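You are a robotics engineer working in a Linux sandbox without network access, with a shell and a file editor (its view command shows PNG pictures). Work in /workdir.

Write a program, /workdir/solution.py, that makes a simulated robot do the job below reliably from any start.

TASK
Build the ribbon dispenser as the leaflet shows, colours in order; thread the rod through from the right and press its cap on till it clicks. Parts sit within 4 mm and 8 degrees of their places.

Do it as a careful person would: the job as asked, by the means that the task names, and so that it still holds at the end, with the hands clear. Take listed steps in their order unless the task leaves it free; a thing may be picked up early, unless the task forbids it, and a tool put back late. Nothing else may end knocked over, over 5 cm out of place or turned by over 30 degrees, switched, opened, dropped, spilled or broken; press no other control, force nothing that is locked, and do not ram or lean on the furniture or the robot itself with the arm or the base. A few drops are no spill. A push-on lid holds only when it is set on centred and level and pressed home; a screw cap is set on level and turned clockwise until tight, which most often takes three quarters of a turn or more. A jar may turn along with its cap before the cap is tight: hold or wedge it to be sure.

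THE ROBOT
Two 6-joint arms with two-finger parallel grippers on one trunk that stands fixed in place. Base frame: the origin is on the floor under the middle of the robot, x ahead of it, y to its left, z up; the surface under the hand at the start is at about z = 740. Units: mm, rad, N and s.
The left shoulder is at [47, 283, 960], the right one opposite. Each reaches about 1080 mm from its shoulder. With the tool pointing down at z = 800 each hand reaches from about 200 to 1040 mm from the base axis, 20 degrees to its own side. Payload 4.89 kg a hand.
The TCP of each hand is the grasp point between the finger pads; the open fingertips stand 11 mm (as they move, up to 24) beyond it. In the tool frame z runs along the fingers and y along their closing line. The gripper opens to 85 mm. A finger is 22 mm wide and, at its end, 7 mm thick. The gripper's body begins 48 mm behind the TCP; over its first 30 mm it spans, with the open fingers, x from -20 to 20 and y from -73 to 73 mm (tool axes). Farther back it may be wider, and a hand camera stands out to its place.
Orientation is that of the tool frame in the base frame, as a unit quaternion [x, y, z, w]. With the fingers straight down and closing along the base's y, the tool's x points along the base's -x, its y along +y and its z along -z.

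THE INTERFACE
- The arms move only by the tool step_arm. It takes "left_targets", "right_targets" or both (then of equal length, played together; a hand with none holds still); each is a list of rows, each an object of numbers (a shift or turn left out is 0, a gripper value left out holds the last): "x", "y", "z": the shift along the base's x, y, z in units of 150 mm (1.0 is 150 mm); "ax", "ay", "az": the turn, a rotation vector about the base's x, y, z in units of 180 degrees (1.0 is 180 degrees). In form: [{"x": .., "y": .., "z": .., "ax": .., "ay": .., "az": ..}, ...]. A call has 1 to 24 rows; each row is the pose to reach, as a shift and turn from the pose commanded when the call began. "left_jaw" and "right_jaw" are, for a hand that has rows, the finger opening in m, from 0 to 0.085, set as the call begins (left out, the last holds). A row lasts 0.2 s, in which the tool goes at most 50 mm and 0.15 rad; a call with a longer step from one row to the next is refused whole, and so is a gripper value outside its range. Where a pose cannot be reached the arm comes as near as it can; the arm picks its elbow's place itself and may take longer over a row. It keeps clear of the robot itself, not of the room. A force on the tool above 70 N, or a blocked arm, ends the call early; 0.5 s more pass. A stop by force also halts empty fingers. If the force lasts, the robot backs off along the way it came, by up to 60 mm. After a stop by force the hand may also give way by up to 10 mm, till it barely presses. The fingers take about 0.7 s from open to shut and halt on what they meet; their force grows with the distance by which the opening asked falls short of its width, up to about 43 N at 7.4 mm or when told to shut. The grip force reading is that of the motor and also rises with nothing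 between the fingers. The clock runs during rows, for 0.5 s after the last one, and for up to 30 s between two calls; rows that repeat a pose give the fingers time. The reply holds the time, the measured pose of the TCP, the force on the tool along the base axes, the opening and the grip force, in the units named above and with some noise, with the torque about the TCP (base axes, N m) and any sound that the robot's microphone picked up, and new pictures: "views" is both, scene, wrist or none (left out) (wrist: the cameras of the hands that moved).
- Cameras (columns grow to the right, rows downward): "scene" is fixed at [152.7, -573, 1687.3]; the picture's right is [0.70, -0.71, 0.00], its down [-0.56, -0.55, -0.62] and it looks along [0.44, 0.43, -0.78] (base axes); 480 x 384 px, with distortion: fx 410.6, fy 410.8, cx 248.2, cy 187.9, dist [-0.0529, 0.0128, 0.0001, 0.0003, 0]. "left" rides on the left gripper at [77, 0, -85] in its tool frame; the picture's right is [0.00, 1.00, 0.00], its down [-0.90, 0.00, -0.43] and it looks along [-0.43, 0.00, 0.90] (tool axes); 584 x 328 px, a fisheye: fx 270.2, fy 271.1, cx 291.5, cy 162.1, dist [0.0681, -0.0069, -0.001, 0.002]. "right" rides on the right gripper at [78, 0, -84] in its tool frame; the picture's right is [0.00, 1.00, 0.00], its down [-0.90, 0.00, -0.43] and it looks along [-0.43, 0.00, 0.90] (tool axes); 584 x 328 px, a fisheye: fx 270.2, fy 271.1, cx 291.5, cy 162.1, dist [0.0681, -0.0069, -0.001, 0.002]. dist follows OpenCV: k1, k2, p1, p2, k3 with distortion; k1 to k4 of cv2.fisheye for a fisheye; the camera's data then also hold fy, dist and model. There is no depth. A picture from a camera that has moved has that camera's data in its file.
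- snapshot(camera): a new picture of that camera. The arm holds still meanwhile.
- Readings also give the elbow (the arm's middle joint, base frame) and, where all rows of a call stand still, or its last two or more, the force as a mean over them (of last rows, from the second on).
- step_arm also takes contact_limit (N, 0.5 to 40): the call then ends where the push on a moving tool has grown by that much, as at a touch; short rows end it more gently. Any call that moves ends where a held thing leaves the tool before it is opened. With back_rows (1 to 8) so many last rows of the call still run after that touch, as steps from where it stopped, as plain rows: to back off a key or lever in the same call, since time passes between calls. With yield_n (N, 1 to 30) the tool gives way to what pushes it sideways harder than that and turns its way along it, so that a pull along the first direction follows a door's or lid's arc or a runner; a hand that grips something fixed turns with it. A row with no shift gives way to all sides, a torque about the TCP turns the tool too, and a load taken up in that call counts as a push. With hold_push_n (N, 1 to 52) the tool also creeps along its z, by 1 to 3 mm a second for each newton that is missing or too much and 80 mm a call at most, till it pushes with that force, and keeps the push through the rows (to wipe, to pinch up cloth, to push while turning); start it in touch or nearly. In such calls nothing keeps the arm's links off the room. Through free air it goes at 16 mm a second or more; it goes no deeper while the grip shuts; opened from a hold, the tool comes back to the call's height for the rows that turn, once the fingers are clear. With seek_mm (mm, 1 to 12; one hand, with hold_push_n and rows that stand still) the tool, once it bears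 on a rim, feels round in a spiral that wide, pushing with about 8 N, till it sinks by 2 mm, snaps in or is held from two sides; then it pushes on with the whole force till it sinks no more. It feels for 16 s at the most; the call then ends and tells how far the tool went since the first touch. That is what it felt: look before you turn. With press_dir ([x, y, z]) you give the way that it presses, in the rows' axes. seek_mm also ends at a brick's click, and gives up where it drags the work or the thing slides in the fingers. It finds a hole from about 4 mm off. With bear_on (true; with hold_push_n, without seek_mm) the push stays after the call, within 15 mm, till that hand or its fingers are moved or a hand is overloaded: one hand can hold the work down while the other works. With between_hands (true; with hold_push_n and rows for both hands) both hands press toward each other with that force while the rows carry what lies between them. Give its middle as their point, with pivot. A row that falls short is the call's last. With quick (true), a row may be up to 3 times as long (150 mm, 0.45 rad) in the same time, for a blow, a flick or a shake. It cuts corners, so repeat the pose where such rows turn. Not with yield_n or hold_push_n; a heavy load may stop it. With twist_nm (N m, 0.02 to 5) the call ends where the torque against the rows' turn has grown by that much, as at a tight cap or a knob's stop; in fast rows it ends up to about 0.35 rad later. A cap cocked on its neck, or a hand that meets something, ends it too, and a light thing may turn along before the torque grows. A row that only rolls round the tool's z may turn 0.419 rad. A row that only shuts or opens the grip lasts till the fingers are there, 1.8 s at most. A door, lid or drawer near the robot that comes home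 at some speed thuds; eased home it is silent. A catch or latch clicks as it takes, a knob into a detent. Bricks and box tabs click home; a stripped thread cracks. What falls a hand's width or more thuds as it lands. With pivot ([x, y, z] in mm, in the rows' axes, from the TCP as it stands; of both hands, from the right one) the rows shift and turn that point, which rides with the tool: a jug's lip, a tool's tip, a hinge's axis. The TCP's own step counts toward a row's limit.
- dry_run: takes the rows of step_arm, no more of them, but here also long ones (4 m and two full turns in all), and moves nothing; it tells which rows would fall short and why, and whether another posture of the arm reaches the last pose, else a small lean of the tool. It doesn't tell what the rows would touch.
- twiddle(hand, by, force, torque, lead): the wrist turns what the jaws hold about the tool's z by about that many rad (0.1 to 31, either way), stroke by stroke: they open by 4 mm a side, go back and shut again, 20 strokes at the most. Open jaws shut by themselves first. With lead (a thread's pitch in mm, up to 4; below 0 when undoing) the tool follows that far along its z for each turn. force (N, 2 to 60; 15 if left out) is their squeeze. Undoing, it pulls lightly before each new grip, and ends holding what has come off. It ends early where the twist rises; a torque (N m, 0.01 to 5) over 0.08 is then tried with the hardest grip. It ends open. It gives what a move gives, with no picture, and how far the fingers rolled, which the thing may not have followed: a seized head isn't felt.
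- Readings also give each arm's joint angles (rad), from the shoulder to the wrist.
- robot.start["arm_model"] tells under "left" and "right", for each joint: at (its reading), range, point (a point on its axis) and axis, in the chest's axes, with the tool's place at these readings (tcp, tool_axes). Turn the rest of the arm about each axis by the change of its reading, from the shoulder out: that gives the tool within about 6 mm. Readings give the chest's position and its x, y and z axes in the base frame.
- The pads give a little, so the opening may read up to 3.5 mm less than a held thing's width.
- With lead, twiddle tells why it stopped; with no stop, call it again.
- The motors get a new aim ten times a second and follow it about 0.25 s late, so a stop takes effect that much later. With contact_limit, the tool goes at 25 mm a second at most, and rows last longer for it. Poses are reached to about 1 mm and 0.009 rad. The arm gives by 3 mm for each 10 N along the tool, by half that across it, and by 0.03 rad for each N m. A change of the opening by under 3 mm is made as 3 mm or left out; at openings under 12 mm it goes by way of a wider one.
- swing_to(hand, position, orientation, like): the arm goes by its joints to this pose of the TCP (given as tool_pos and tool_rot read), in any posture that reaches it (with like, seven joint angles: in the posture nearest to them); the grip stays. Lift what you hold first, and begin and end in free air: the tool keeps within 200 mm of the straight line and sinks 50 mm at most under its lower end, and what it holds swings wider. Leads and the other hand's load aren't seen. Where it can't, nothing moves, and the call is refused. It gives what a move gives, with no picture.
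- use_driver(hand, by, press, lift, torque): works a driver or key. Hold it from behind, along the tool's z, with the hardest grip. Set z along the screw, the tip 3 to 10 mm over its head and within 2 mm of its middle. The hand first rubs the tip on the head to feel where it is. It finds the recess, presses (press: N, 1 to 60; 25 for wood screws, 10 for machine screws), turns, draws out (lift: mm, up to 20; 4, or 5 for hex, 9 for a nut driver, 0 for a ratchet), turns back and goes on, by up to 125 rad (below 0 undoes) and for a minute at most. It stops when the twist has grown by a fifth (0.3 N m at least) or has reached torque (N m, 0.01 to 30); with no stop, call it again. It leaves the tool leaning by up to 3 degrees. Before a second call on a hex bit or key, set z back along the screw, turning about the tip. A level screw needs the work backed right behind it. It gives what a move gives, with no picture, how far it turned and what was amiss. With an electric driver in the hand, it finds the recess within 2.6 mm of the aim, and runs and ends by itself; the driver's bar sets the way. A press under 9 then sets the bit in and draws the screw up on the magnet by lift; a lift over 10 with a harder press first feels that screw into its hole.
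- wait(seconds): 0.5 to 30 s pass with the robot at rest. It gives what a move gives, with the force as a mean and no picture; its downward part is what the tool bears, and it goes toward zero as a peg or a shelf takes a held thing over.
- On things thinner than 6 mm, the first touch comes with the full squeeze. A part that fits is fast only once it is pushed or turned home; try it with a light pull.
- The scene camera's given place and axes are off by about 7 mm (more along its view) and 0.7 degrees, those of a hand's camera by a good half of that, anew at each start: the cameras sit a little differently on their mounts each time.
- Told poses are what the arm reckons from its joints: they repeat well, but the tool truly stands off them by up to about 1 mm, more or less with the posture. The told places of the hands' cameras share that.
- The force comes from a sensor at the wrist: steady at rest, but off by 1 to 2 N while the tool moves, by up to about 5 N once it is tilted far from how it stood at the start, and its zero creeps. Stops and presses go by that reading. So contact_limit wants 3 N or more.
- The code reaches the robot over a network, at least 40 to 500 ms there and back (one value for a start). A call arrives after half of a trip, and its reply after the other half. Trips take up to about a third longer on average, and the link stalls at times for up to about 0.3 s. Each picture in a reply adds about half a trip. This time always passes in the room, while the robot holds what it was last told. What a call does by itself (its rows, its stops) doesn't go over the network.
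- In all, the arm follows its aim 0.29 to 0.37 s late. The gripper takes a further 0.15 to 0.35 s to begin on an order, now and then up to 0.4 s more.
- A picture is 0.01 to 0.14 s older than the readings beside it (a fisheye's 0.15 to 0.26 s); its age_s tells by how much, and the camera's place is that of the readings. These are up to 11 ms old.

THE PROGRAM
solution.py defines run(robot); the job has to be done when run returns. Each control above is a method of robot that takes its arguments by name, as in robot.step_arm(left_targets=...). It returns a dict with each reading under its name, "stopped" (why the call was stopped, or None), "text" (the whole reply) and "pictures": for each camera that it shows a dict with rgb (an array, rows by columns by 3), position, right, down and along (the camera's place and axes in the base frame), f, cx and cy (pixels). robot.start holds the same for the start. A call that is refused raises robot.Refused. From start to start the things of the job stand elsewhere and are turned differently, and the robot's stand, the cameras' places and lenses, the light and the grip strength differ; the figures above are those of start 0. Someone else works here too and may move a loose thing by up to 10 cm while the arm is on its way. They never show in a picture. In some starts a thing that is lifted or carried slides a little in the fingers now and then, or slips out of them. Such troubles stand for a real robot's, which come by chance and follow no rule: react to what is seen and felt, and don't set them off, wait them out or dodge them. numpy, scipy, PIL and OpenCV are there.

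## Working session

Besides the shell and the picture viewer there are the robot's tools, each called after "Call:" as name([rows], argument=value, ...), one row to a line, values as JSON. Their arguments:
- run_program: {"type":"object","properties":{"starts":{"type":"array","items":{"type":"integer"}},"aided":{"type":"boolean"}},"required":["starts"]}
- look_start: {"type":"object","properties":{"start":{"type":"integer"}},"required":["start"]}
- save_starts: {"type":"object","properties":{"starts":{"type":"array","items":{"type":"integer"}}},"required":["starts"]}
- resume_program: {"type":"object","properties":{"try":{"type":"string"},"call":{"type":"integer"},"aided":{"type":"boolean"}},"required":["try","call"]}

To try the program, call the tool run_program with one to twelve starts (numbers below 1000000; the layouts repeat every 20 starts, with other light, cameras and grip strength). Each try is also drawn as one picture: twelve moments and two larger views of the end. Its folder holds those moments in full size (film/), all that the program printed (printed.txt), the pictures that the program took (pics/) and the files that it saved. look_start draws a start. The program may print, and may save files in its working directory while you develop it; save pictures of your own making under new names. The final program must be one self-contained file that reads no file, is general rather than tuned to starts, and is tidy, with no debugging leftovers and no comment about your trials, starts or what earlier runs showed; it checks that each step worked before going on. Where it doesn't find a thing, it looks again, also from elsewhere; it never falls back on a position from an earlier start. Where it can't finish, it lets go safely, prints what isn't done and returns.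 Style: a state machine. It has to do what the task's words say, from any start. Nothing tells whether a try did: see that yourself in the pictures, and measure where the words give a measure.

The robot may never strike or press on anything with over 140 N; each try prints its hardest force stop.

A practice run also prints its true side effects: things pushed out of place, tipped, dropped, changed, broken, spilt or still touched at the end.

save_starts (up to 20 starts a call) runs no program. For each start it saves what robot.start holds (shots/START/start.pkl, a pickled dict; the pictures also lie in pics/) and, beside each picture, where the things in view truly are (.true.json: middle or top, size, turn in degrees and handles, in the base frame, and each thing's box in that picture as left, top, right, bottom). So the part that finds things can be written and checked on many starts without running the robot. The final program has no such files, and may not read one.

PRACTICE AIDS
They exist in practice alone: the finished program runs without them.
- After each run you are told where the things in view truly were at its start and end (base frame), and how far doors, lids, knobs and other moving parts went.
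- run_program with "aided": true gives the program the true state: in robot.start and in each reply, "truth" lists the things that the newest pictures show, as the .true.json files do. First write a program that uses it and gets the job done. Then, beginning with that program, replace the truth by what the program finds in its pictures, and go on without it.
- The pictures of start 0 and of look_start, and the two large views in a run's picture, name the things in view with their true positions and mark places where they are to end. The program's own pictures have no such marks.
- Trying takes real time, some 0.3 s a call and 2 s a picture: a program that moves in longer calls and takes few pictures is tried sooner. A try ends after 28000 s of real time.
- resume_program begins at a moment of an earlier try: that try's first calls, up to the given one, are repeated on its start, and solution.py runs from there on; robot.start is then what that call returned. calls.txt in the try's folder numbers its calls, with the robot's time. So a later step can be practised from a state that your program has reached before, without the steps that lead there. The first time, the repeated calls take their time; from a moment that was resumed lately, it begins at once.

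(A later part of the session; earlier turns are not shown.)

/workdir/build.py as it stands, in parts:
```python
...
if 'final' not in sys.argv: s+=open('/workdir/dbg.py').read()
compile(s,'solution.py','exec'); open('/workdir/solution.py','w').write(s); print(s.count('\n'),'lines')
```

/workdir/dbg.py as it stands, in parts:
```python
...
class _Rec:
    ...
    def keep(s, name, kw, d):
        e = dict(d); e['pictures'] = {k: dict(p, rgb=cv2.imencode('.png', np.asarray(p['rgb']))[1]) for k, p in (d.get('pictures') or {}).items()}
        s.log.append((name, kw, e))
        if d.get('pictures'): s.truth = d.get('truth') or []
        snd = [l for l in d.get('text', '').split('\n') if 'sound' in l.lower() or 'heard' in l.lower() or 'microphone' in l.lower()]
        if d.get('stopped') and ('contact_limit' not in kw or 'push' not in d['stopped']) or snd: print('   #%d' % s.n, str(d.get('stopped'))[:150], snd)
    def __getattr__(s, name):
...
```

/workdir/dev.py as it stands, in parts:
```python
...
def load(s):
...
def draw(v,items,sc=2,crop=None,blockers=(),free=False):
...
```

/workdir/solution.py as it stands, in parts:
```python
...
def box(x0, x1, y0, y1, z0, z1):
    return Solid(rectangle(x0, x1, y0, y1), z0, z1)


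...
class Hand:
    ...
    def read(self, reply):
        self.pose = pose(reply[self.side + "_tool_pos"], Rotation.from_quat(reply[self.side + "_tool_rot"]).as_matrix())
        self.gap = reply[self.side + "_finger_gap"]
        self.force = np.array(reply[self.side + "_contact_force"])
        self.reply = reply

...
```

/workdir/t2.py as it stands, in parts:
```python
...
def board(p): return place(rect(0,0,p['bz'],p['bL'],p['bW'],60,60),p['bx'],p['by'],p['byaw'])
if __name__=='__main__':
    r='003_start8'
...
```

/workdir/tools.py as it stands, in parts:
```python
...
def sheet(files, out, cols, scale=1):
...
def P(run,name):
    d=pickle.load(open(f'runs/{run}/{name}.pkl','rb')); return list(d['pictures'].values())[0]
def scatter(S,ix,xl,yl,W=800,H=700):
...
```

Call:
run_program(starts=[8], aided=true)

```text
start 8: the program ran to its end; ended at 136 s after 53 calls; force stops 0; side effects: dispenser end1 is still touched; picture: runs/007_start8/film.png
truly, at the start (base frame, mm): dispenser base middle [622.0, 7.0, 758.0], turned -90.0 degrees; end plate middle [594.0, 418.0, 776.0], turned -85.0 degrees; end plate middle [599.0, 358.0, 776.0], turned -85.0 degrees; plywood divider middle [673.0, 426.0, 773.0], turned -85.0 degrees; plywood divider middle [678.0, 372.0, 773.0], turned -85.0 degrees; plywood divider middle [683.0, 318.0, 773.0], turned -85.0 degrees; plywood divider middle [688.0, 265.0, 773.0], turned -85.0 degrees; taped ribbon roll middle [584.0, -399.0, 759.0], turned 84.0 degrees; taped ribbon roll middle [599.0, -200.0, 766.0], turned 49.0 degrees; taped ribbon roll middle [472.0, -36.0, 752.0], turned 8.0 degrees; taped ribbon roll middle [589.0, -301.0, 766.0], turned -102.0 degrees; taped ribbon roll middle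 [412.0, -219.0, 752.0], turned -80.0 degrees; headed rod middle [513.0, -241.0, 768.0], turned -106.0 degrees; ribbon guide middle [486.0, 147.0, 761.0], turned -99.0 degrees; rod cap middle [583.0, 314.0, 764.0], turned -10.0 degrees; ribbon board middle [613.0, -260.0, 755.0], turned -102.0 degrees
truly, at the end (base frame, mm): dispenser base middle [622.0, 8.0, 758.0], turned -90.0 degrees; end plate middle [594.0, 418.0, 776.0], turned -85.0 degrees; end plate middle [636.0, -73.0, 807.0], turned -90.0 degrees; plywood divider middle [673.0, 426.0, 773.0], turned -85.0 degrees; plywood divider middle [678.0, 372.0, 773.0], turned -85.0 degrees; plywood divider middle [683.0, 318.0, 773.0], turned -85.0 degrees; plywood divider middle [688.0, 265.0, 773.0], turned -85.0 degrees; taped ribbon roll middle [584.0, -399.0, 759.0], turned 84.0 degrees; taped ribbon roll middle [599.0, -200.0, 766.0], turned 49.0 degrees; taped ribbon roll middle [472.0, -36.0, 752.0], turned 8.0 degrees; taped ribbon roll middle [589.0, -301.0, 766.0], turned -102.0 degrees; taped ribbon roll middle [412.0, -219.0, 752.0], turned -80.0 degrees; headed rod middle [513.0, -241.0, 768.0], turned -106.0 degrees; ribbon guide middle [486.0, 147.0, 761.0], turned -99.0 degrees; rod cap middle [583.0, 314.0, 764.0], turned -10.0 degrees; ribbon board middle [613.0, -260.0, 755.0], turned -102.0 degrees
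1] err [-0.8, -0.1, 0.0] tilt 0 dyaw 0.1
     f8 #29 base v2 sc 0.52 n870 d[-0.1, -0.9, 0.0] r[0.0, 0.0, 0.1] err [-0.8, -0.0, 0.0] tilt 0 dyaw 0.0
     f9 #31 plate v1 sc 0.76 n85 d[-1.0, 2.9, 0.1] r[0.4, 1.0, 0.4] err [-0.9, -0.2, -1.1] tilt 0 dyaw 0.1
     f10 #36 plate v1 sc 0.94 n47 d[0.4, 0.9, -0.1] r[0.2, -0.6, -0.1] err [-0.4, -0.1, -1.6] tilt 0 dyaw 0.2
     f11 #38 plate v1 sc 0.77 n47 d[0.5, -0.2, 0.7] r[0.8, -0.5, 0.2] err [-0.9, -0.0, -0.4] tilt 0 dyaw 0.2
     f12 #38 base v1 sc 0.62 n376 d[-0.0, -0.1, 0.0] r[0.0, 0.0, 0.1] err [0.5, 0.1, 0.0] tilt 0 dyaw 0.5
   #40 stopped in row 6 (left hand): the force on the tool changed by as much as was asked; the commanded pose now lies on the row's line, as far along as th []
lowered end plate 10.0 [-0.1 -0.3  1.4]
     f13 #42 plate v1 sc 0.86 n47 d[0.4, -8.4, 4.2] r[-6.8, -0.1, 0.4] err [-6.1, -1.1, 3.3] tilt 1 dyaw 0.1
     f14 #42 base v1 sc 0.68 n370 d[0.0, 0.0, 0.0] r[0.0, 0.0, 0.1] err [0.2, -0.3, 0.0] tilt 0 dyaw 0.4
   #44 stopped in row 6 (left hand): the force on the tool changed by as much as was asked; the commanded pose now lies on the row's line, as far along as th []
lowered end plate 10.9 [-0.8 -0.1  1.5]
     f15 #46 plate v1 sc 0.82 n45 d[0.4, -4.5, 1.6] r[-3.8, -0.4, 0.2] err [-8.3, -0.4, 4.2] tilt 6 dyaw 0.5
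     f16 #46 base v1 sc 0.67 n400 d[-0.1, 0.1, 0.0] r[0.0, 0.0, 0.1] err [-0.7, 0.3, 0.0] tilt 0 dyaw 0.1
   #48 stopped in row 6 (left hand): the force on the tool changed by as much as was asked; the commanded pose now lies on the row's line, as far along as th []
lowered end plate 11.1 [-3.2 -1.6  1.3]
     f17 #50 plate v1 sc 0.73 n47 d[0.4, 0.3, 0.4] r[1.2, -0.4, 0.0] err [-9.1, -0.9, 3.7] tilt 10 dyaw 0.1
     f18 #50 base v1 sc 0.68 n441 d[0.0, -0.1, 0.0] r[0.0, 0.0, -0.1] err [-0.7, 0.1, 0.0] tilt 0 dyaw 0.0
   #52 stopped in row 5 (left hand): the force on the tool changed by as much as was asked; the commanded pose now lies on the row's line, as far along as th []
lowered end plate 16.9 [-0.7 -0.1  1.1]
Traceback (most recent call last):
  File "solution.py", line 1455, in run
    try: _run(rec)
         ~~~~^^^^^
  File "solution.py", line 1409, in run
    job.mount(part)
    ~~~~~~~~~^^^^^^
  File "solution.py", line 1350, in mount
    self.lower_in(part)
    ~~~~~~~~~~~~~^^^^^^
  File "solution.py", line 1339, in lower_in
    raise Setback(f"the {part.name} does not go in")
<run_path>.Setback: the end plate does not go in

END calls 53 real 134 cpu 23 clock 136.3
```

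```bash
cd /workdir; cat > replay.py <<'E'
"""replay(run) -> namespace of the run's own solution.py after an offline replay (FITS holds all fits)."""
import pickle,cv2,numpy as np,io,contextlib,glob,sys
from tools import sheet
def rundir(r): return glob.glob(f'/workdir/runs/{r}*')[0]
def readlog(r):
    log=pickle.load(open(rundir(r)+'/log.pkl','rb'))
    for _,_,e in log:
        for p in e.get('pictures',{}).values(): p['rgb']=cv2.imdecode(p['rgb'],1)
    return log
class Fake:
    offline=True
    class Refused(Exception): pass
    def __init__(s,log,upto): s.log=log; s.start=log[0][2]; s.i=0; s.upto=upto
    def __getattr__(s,name):
        def call(**kw):
            s.i+=1
            if s.i>=min(len(s.log),s.upto+1): raise EOFError
            n,k,e=s.log[s.i]
            if n!=name or ('views' in k)!=('views' in kw): raise EOFError('diverged')
            if 'refused' in e: raise s.Refused(e['refused'])
            return e
        return call
def replay(r,upto=10**9,quiet=True,current=False):
    ns={'__name__':'sol'}; exec(compile(open('/workdir/solution.py' if current else rundir(r)+'/solution.py').read(),'sol','exec'),ns)
    init=ns['Job'].__init__
    def keep(self,*a): ns['job']=self; init(self,*a)
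    ns['Job'].__init__=keep
    ns['log']=readlog(r)
    with contextlib.redirect_stdout(io.StringIO() if quiet else sys.stdout): ns['run'](Fake(ns['log'],upto))
    return ns
def show(ns,ids,sc=3,crop=(400,330),cols=3,out='/workdir/v/a.png'):
    import dev; ims=[]
    for i in ids:
        f=ns['FITS'][i]
        for v in f.views[-2:]:
            im=dev.draw(v,[(f.shape,f.pose)],sc,crop,f.blockers).copy(); cv2.putText(im,'f%d %.2f'%(i,f.score),(3,14),0,.5,(0,0,255),1); ims.append(im)
    sheet(ims,out,cols)
def pics(r,calls,sc=1,cols=2,box=None,out='/workdir/v/a.png'):
    log=readlog(r); ims=[]
    for c in calls:
        for p in log[c][2]['pictures'].values():
            im=p['rgb'] if box is None else p['rgb'][box[1]:box[3],box[0]:box[2]]
            im=cv2.resize(im,None,fx=sc,fy=sc,interpolation=cv2.INTER_CUBIC); cv2.putText(im,'#%d'%c,(3,14),0,.5,(0,0,255),1); ims.append(im)
    sheet(ims,out,cols)
E
head -12 runs/007_start8/printed.txt | cut -c1-170; python -c "
from replay import *
ns=replay('007'); show(ns,[9,10,11,12,13,14],3,(430,400))
print(ns['log'][40][2]['text'][:1500])
"
```

```text
     f0 #25 plate v3 sc 0.70 n309 d[-0.2, 0.1, 0.3] r[0.0, 0.2, 0.2] err [-0.7, -0.2, -1.1] tilt 0 dyaw 0.3
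     f1 #25 plate v3 sc 0.67 n354 d[-0.4, -0.5, 0.2] r[-0.9, 0.4, -0.8] err [-0.9, 0.2, -1.2] tilt 0 dyaw -0.1
     f2 #25 divider v3 sc 0.65 n249 d[0.1, 0.5, 0.2] r[0.7, -0.1, 0.2] err [-1.2, -0.7, 0.1] tilt 0 dyaw -0.4
     f3 #25 divider v3 sc 0.67 n229 d[0.0, -0.2, 0.2] r[-0.6, 0.2, 0.2] err [-1.1, -0.0, 0.1] tilt 0 dyaw 0.2
     f4 #25 divider v3 sc 0.67 n228 d[-0.2, -0.1, -0.2] r[0.3, 0.1, 0.4] err [-0.8, -0.1, 0.0] tilt 0 dyaw -0.3
     f5 #25 divider v3 sc 0.66 n202 d[0.3, 0.3, 0.4] r[0.6, -0.3, -0.3] err [-0.9, -0.5, -0.2] tilt 0 dyaw -0.5
     f6 #25 rod v3 sc 0.51 n619 d[0.2, -0.2, -0.1] r[0.0, 0.3, -0.1] err [-0.8, -0.1, -0.5] tilt 90
     f7 #29 base v2 sc 0.74 n831 d[0.2, 0.5, 0.0] r[0.0, 0.0, -0.1] err [-0.8, -0.1, 0.0] tilt 0 dyaw 0.1
     f8 #29 base v2 sc 0.52 n870 d[-0.1, -0.9, 0.0] r[0.0, 0.0, 0.1] err [-0.8, -0.0, 0.0] tilt 0 dyaw 0.0
     f9 #31 plate v1 sc 0.76 n85 d[-1.0, 2.9, 0.1] r[0.4, 1.0, 0.4] err [-0.9, -0.2, -1.1] tilt 0 dyaw 0.1
     f10 #36 plate v1 sc 0.94 n47 d[0.4, 0.9, -0.1] r[0.2, -0.6, -0.1] err [-0.4, -0.1, -1.6] tilt 0 dyaw 0.2
     f11 #38 plate v1 sc 0.77 n47 d[0.5, -0.2, 0.7] r[0.8, -0.5, 0.2] err [-0.9, -0.0, -0.4] tilt 0 dyaw 0.2Traceback (most recent call last):
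  File "<string>", line 3, in <module>
    ns=replay('007'); show(ns,[9,10,11,12,13,14],3,(430,400))
  File "/workdir/replay.py", line 28, in replay
    ns['log']=readlog(r)
              ~~~~~~~^^^
  File "/workdir/replay.py", line 6, in readlog
    log=pickle.load(open(rundir(r)+'/log.pkl','rb'))
                    ~~~~^^^^^^^^^^^^^^^^^^^^^^^^^^^
FileNotFoundError: [Errno 2] No such file or directory: '/workdir/runs/007_start8/log.pkl'
```

View /workdir/v/a.png

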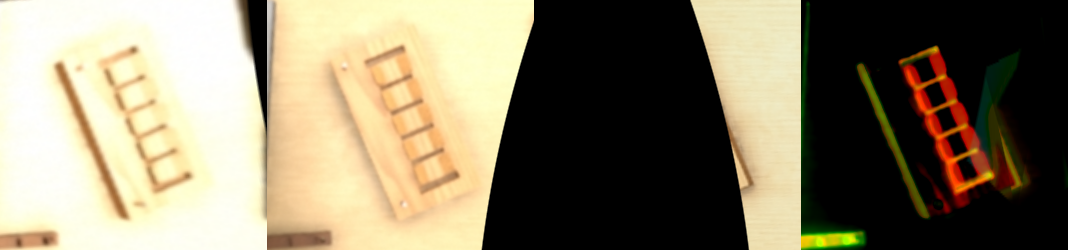

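```bash
cd /workdir; ls -la runs/007_start8 | head -20; ls runs/007_start8/pics | head -50 | paste -s; tail -3 runs/007_start8/printed.txt; sed -n 36,42p runs/007_start8/calls.txt | cut -c1-250; du -sh runs/006_start2/*.pkl
```

```text
total 1596
drwxr-xr-x  4 agent agent    4096 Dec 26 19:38 .
drwxr-xr-x 15 agent agent    4096 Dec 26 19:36 ..
-rw-r--r--  1 agent agent    1015 Jan  1  1970 calls.txt
drwxr-xr-x  2 agent agent    4096 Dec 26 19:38 film
-rw-r--r--  1 agent agent 1537881 Jan  1  1970 film.png
drwxr-xr-x  2 agent agent    4096 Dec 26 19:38 pics
-rw-r--r--  1 agent agent    3328 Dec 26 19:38 printed.txt
-rw-r--r--  1 agent agent   66699 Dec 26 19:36 solution.py
000_left.json	000_left.png	000_right.json	000_right.png	000_scene.json	000_scene.png	004_left.json	004_left.png	005_right.json	005_right.png	012_left.json	012_left.png	013_right.json	013_right.png	017_left.json	017_left.png	020_left.json	020_left.png	023_left.json	023_left.png	027_right.json	027_right.png	030_right.json	030_right.png	032_right.json	032_right.png	037_left.json	037_left.png	039_left.json	039_left.png	042_left.json	042_left.png	049_left.json	049_left.png	052_left.json	052_left.png	057_left.json	057_left.png	062_left.json	062_left.png	067_left.json	067_left.png
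<run_path>.Setback: the end plate does not go in

END calls 53 real 134 cpu 23 clock 136.3
36 107.4 s step_arm
37 111.7 s step_arm
38 113.1 s step_arm
39 114.7 s step_arm
40 116.7 s step_arm
41 117.9 s step_arm
42 119.3 s step_arm
1.2M	runs/006_start2/c0.pkl
1.2M	runs/006_start2/c1.pkl
1.2M	runs/006_start2/c2.pkl
1.2M	runs/006_start2/s0.pkl
1.2M	runs/006_start2/s1.pkl
```

```bash
cd /workdir; wc -l src/*.py dbg.py; python - <<'E'
s=open('dbg.py').read()
s=s.replace("dict(p, rgb=cv2.imencode('.png', np.asarray(p['rgb']))[1])","dict(p, rgb=None)")
s=s.replace("('contact_limit' not in kw or 'push' not in d['stopped'])","'as much as was asked' not in d['stopped']")
open('dbg.py','w').write(s)
s=open('replay.py').read()
s=s.replace('''    for _,_,e in log:
        for p in e.get('pictures',{}).values(): p['rgb']=cv2.imdecode(p['rgb'],1)
''','''    files={c:sorted(glob.glob(rundir(r)+f'/pics/*_{c}.png'),key=lambda f:int(f.split('/')[-1].split('_')[0])) for c in ('left','right','scene')}
    for _,_,e in log:
        for c,p in e.get('pictures',{}).items(): p['rgb']=np.ascontiguousarray(cv2.imread(files[c].pop(0))[...,::-1])
''')
open('replay.py','w').write(s)
E
python -c "
from tools import *
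import glob
fs=sorted(glob.glob('runs/007_start8/pics/*left.png'))[-6:-2]
sheet([np.array(Image.open(f))[60:300,150:434,:3] for f in fs],'v/a.png',4,1.15)"
```

```text
  196 src/a_geometry.py
  136 src/b_shapes.py
  236 src/c_vision.py
  162 src/d_search.py
  148 src/e_hand.py
  103 src/f_bench.py
  133 src/g_parts.py
  299 src/h_job.py
   45 dbg.py
 1458 total
```

View /workdir/v/a.png

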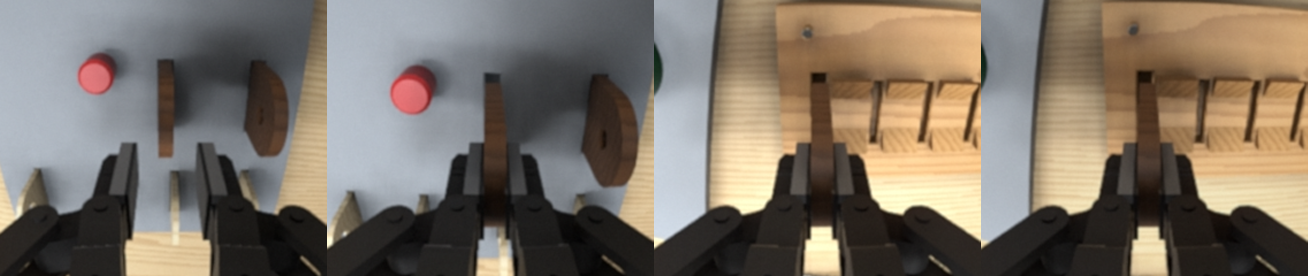

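```bash
cd /workdir && ls && wc -l src/*.py
```

```text
build.py
cam0.py
dbg.py
dev.py
ex
pics
replay.py
runs
shots
solution.py
src
start0
t1.py
t2.py
t3.py
t4.py
t5.py
tools.py
v
  196 src/a_geometry.py
  136 src/b_shapes.py
  236 src/c_vision.py
  162 src/d_search.py
  148 src/e_hand.py
  103 src/f_bench.py
  133 src/g_parts.py
  299 src/h_job.py
 1413 total
```

```bash
cd /workdir && cat src/a_geometry.py src/b_shapes.py
```

```text
"""Builds the ribbon dispenser of the leaflet with two arms and their hand cameras.

Lengths are in mm, angles in degrees unless a name says otherwise, poses are 4 x 4 matrices.
"""
from functools import lru_cache

import cv2
import numpy as np
from scipy import fft
from scipy.ndimage import gaussian_filter1d
from scipy.spatial.transform import Rotation

# ====================================================================== geometry

X, Y, Z = np.eye(3)
EYE = np.eye(4)


def pose(position=(0, 0, 0), rotation=np.eye(3)):
    result = np.eye(4)
    result[:3, :3], result[:3, 3] = rotation, position
    return result


def shift(x=0.0, y=0.0, z=0.0):
    return pose((x, y, z))


def turn(axis, degrees):
    return twist(np.r_[0, 0, 0, np.asarray(axis) * np.radians(degrees)])


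def twist(step):
    """The pose of a shift and a rotation vector (rad)."""
    return pose(step[:3], Rotation.from_rotvec(step[3:]).as_matrix())


def untwist(frame):
    return np.r_[frame[:3, 3], Rotation.from_matrix(frame[:3, :3]).as_rotvec()]


def flat(x, y, z, yaw):
    return shift(x, y, z) @ turn(Z, yaw)


def inverse(frame):
    return pose(-frame[:3, :3].T @ frame[:3, 3], frame[:3, :3].T)


def carry(frame, points):
    return np.asarray(points, float) @ frame[:3, :3].T + frame[:3, 3]


def unit(vectors):
    return vectors / (np.linalg.norm(vectors, axis=-1, keepdims=True) + 1e-12)


def angle_between(a, b):
    return np.degrees(np.arccos(np.clip(unit(a) @ unit(b), -1, 1)))


def yaw_of(frame):
    return np.degrees(np.arctan2(frame[1, 0], frame[0, 0]))


def wrap(degrees):
    return (degrees + 180) % 360 - 180


def apart(a, b):
    """Distance and angle between two poses."""
    step = untwist(inverse(a) @ b)
    return np.linalg.norm(step[:3]), np.degrees(np.linalg.norm(step[3:]))


def swing(a, b):
    """The smallest rotation that takes direction a to direction b."""
    return turn(unit(np.cross(a, b)), angle_between(a, b))


def ramp(values, low, high):
    return np.clip((values - low) / (high - low), 0, 1)


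def rectangle(x0, x1, y0, y1):
    return np.array([[x0, y0], [x1, y0], [x1, y1], [x0, y1]], float)


def arc(radius, start=0.0, sweep=360.0, centre=(0, 0)):
    count = int(sweep / (9 if radius > 15 else 15))
    angles = np.radians(start + np.linspace(0, sweep, count + 1))
    points = np.c_[np.cos(angles), np.sin(angles)] * radius + centre
    return points[:-1] if sweep == 360 else points


class Solid:
    """A convex solid between two outlines that lie at two heights of a frame."""

    def __init__(self, outline, low, high, frame=EYE, top=None):
        count = len(outline)
        lower = carry(frame, np.c_[outline, np.full(count, low)])
        upper = carry(frame, np.c_[outline if top is None else top, np.full(count, high)])
        self.corners = np.r_[lower, upper]
        self.middle = self.corners.mean(0)
        self.radius = np.linalg.norm(self.corners - self.middle, axis=1).max()
        sides = unit(np.cross(np.roll(lower, -1, 0) - lower, upper - lower))
        sides *= np.sign(((lower - self.middle) * sides).sum(1))[:, None]
        up = frame[:3, 2]
        self.normals = np.r_[sides, [-up, up]]
        self.offsets = (self.corners @ self.normals.T).max(0)
        self.edges = []
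        for i in range(count):
            j = (i + 1) % count
            self.edges += [(lower[i], lower[j], sides[i], -up), (upper[i], upper[j], sides[i], up),
                           (lower[i], upper[i], sides[i], sides[i - 1])]
        self.skin = np.concatenate([np.linspace(a, b, 2 + int(np.linalg.norm(b - a) / 30)) for a, b, _, _ in self.edges])

    def distance(self, points):
        """How far points lie outside, at least; negative inside."""
        return (points @ self.normals.T - self.offsets).max(-1)

    def hides(self, points, eye, margin):
        """Which points the solid, grown by a margin, hides from an eye."""
        height = points @ self.normals.T - self.offsets - margin
        rate = (eye - points) @ self.normals.T
        rate = np.where(abs(rate) < 1e-9, 1e-9, rate)
        crossing = -height / rate
        enter = np.where(rate < 0, crossing, 0).max(1)
        leave = np.where(rate > 0, crossing, 1).min(1)
        return np.maximum(enter, 0) < np.minimum(leave, 1)


def box(x0, x1, y0, y1, z0, z1):
    return Solid(rectangle(x0, x1, y0, y1), z0, z1)


def marking(outline, height, frame=EYE, facing=1):
    """The edges of a flat outline on a face: a slot, a hole or a label."""
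    points, normal = carry(frame, np.c_[outline, np.full(len(outline), height)]), facing * frame[:3, 2]
    return [(a, b, normal, normal) for a, b in zip(points, np.roll(points, -1, 0))]


class Shape:
    """Convex solids, with points strung along the edges that a picture can show."""

    def __init__(self, solids, markings=(), step=3.0, unseen=()):
        self.solids = list(solids) + list(unseen)
        rows = []
        edges = [(edge, False) for solid in solids for edge in solid.edges] + [(edge, True) for edge in markings]
        for (a, b, left, right), drawn in edges:
            count = max(1, int(round(np.linalg.norm(b - a) / step)))
            sharp = drawn or left @ right < 0.6
            rows += [np.r_[a + (b - a) * (k + 0.5) / count, unit(b - a), left, right, sharp] for k in range(count)]
        rows = np.array(rows)
        self.points, self.tangents, self.left, self.right = np.split(rows[:, :12], 4, axis=1)
        self.sharp = rows[:, 12] > 0
        self.skin = np.concatenate([solid.corners for solid in self.solids] + [self.points[self.sharp]])
        self.middle = (self.skin.min(0) + self.skin.max(0)) / 2
        self.radius = np.linalg.norm(self.skin - self.middle, axis=1).max()

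    def outline(self, eye):
        """Which edge points face an eye as a contour or as a crease."""
        sight = unit(eye - self.points)
        left, right = (sight * self.left).sum(1), (sight * self.right).sum(1)
        contour = (left > 0) != (right > 0)
        crease = self.sharp & (np.minimum(left, right) > 0.15)
        return (contour | crease) & (abs((sight * self.tangents).sum(1)) < 0.97)

    def hides(self, points, eye, margin):
        hidden = np.zeros(len(points), bool)
        way = unit(eye - points)
        for solid in self.solids:
            near = np.linalg.norm(np.cross(solid.middle - points, way), axis=1) < solid.radius + 2 * abs(margin)
            near &= ~hidden
            if near.any():
                hidden[near] = solid.hides(points[near], eye, margin)
        return hidden

    def distance(self, points, limit=40.0):
        """The least distance of points from the shape, up to a limit."""
        for solid in self.solids:
            near = np.linalg.norm(points - solid.middle, axis=1) < solid.radius + limit
            if near.any():
                limit = min(limit, solid.distance(points[near]).min())
        return limit


def room_between(shape_a, pose_a, shape_b, pose_b, limit=40.0):
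    """About how far apart two shapes are, up to a limit; negative where they overlap."""
    b_in_a = inverse(pose_a) @ pose_b
    if np.linalg.norm(carry(b_in_a, shape_b.middle) - shape_a.middle) > shape_a.radius + shape_b.radius + limit:
        return limit
    limit = shape_a.distance(carry(b_in_a, shape_b.skin), limit)
    return shape_b.distance(carry(inverse(b_in_a), shape_a.skin), limit)


# ====================================================================== the things of the job

TABLE_Z = 740.0
BOARD_TOP = 14.0
BASE_TOP = 22.0
SLOT_DEPTH = 10.0
SLOT_Y = 8.0
HOLE_HEIGHT = 38.5
AXIS_HEIGHT = BASE_TOP - SLOT_DEPTH + HOLE_HEIGHT
END_X = 82.0
DIVIDER_XS = (-48.0, -16.0, 16.0, 48.0)
ROLL_XS = {"white": -64.0, "green": -32.0, "red": 0.0, "yellow": 32.0, "purple": 64.0}
PEG_X, PEG_Y = 88.0, -42.0
ROD_SHAFT, ROD_HEAD = 186.0, 16.0
ALONG_X = pose(rotation=np.array([Y, Z, X]).T)

# Where the parts wait, in the frames of their boards.
END_PLATE_STANDS = ((-19.5, 5.0), (-80.5, 5.0))
DIVIDER_STANDS = ((80.7, 85.0), (26.9, 85.0), (-26.9, 85.0), (-80.7, 85.0))
ROD_STAND = (0.0, -102.0)


def plate_shape(thickness, width, height, bore):
    """Origin in the middle of the foot, x across the faces, z up."""
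    outline = np.r_[[[width / 2, 0]], arc(width / 2, 0, 180, (0, height - width / 2)), [[-width / 2, 0]]]
    hole = arc(bore / 2, centre=(0, HOLE_HEIGHT))
    holes = [edge for side in (-1, 1) for edge in marking(hole, side * thickness / 2, ALONG_X, side)]
    return Shape([Solid(outline, -thickness / 2, thickness / 2, ALONG_X)], holes, 2.5)


def base_shape():
    """Origin under the middle, x toward the rod's head, the pegs at -y."""
    slots = [(x, 2.6, 20.8) for x in DIVIDER_XS] + [(x, 4.6, 25.8) for x in (-END_X, END_X)]
    lines = [edge for x, half_x, half_y in slots
             for edge in marking(rectangle(x - half_x, x + half_x, SLOT_Y - half_y, SLOT_Y + half_y), BASE_TOP)]
    pegs = [Solid(arc(2.5, centre=(x, PEG_Y))[::2], BASE_TOP, BASE_TOP + 14) for x in (-PEG_X, PEG_X)]
    wedges = [Solid(np.array([[11, 0], [23.5, 0], [23.5, 7]]) * [side, 1] + [SLOT_Y, BASE_TOP], x - 12, x + 12, ALONG_X)
              for x in ROLL_XS.values() for side in (-1, 1)]
    return Shape([box(-105, 105, -55, 55, 0, BASE_TOP)] + pegs, lines, unseen=wedges)


def roll_shape():
    """Origin in the middle, z along the bore."""
    rings = [edge for side in (-1, 1) for radius in (21.0, 5.5)
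             for edge in marking(arc(radius), side * 12.5, facing=side)]
    return Shape([Solid(arc(28.0), -12.5, 12.5)], rings, 2.5)


def rod_shape():
    """Origin where the shaft leaves the head, x toward the head."""
    taper = Solid(arc(1.0), -ROD_SHAFT, 8 - ROD_SHAFT, ALONG_X, top=arc(4.0))
    shaft = Solid(arc(4.0), 8 - ROD_SHAFT, 0, ALONG_X)
    return Shape([taper, shaft, Solid(arc(11.0), 0, ROD_HEAD, ALONG_X)], step=2.5)


def guide_shape():
    """Origin under the middle, x along the bar, z along the teeth."""
    teeth = [box(x - 1.6, x + 1.6, -4, 4, 12, 26) for x in (-80, -48, -16, 16, 48, 80)]
    holes = [edge for x in (-PEG_X, PEG_X) for edge in marking(arc(3.0, centre=(x, 0))[::2], 12)]
    return Shape([box(-98, 98, -8, 8, 0, 12)] + teeth, holes, 2.5)


BOARD = Shape([box(-115, 115, -130, 130, 0, BOARD_TOP)], step=4.0)
CRADLES = Shape([box(x - 5, x + 5, -113, -91, BOARD_TOP, 30) for x in (-56, 56)])
LEAFLET = Shape([Solid(np.array([[0, 0], [195, 0], [135, 268]]), -212, 212, ALONG_X)], step=12.0)
BASE = base_shape()
END_PLATE = plate_shape(8.0, 50.0, 63.5, 9.5)
DIVIDER = plate_shape(4.0, 40.0, 58.5, 12.0)
ROLL = roll_shape()
ROD = rod_shape()
CAP = Shape([Solid(arc(11.0), -10, 10)], step=2.0)  # origin in the middle, open toward -z
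GUIDE = guide_shape()


class Thing:
    """A thing of the job: its shape, and its pose on the table or in the tool frame of the hand that holds it."""

    def __init__(self, name, shape, place, seat=None):
        self.name, self.shape, self.place = name, shape, place
        self.seat = seat  # the pose it is to have in the frame of the dispenser's base
        self.parent = None  # the hand that holds it, or the thing that it rides on

    @property
    def pose(self):
        return self.place if self.parent is None else self.parent.pose @ self.place

    @property
    def middle(self):
        return carry(self.pose, self.shape.middle)

    def put(self, where, parent=None):
        self.parent = parent
        self.place = where if parent is None else inverse(parent.pose) @ where

    def attach(self, parent):
        self.put(self.pose, parent)


# ====================================================================== the gripper

DOWN = turn(Y, 180)
CAMERA_IN_TOOL = pose((76.7, 0, -84.1), np.array([[0, 1, 0], [-0.903, 0, -0.43], [-0.43, 0, 0.903]]).T)


def finger_reach(gap):
    """How far the fingertips stand beyond the tool point at an opening."""
    return np.sqrt(57.5 ** 2 - (gap / 2 - 5.5) ** 2) - 33.7


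def fingertip_shape(tip=9.5, inner=42.4, outer=50.3):
    """The contour that the open fingers' ends show to their own camera."""
    lines = []
    for side in (-1, 1):
        path = np.array([[9, outer, tip - 6], [9, outer, tip - 1], [9, outer - 1, tip], [9, inner + 1, tip],
                         [7, inner, tip], [-7, inner, tip]]) * [1, side, 1]
        lines += [(a, b, -Z, -Z) for a, b in zip(path[::2], path[1::2])]
    return Shape([], lines, 1.0)


FINGERTIPS = fingertip_shape()


@lru_cache(maxsize=None)
def gripper_shape(gap, with_camera=True):
    tip, half = finger_reach(gap), gap / 2
    solids = [box(-20, 20, -42, 42, -100, -48), Solid(arc(38.0)[::2], -200, -97), box(-56, -37, -22, 22, -122, -79)]
    for side in (-1, 1):
        finger = np.array([[half, tip], [half + 7, tip], [half + 14, tip - 38], [half, tip - 38]])
        links = np.array([[half + 3, tip - 36], [half + 24, tip - 36], [half + 36, tip - 50], [40, -85], [6, -60]])
        links = cv2.convexHull(links.astype(np.float32))[:, 0]
        solids += [Solid(finger * [side, 1], -11, 11, ALONG_X), Solid(links * [side, 1], -19, 19, ALONG_X)]
    if with_camera:
        solids.append(Solid(rectangle(-15, 15, -16, 16), -28, 0, CAMERA_IN_TOOL))
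    return Shape(solids, step=5.0)
```

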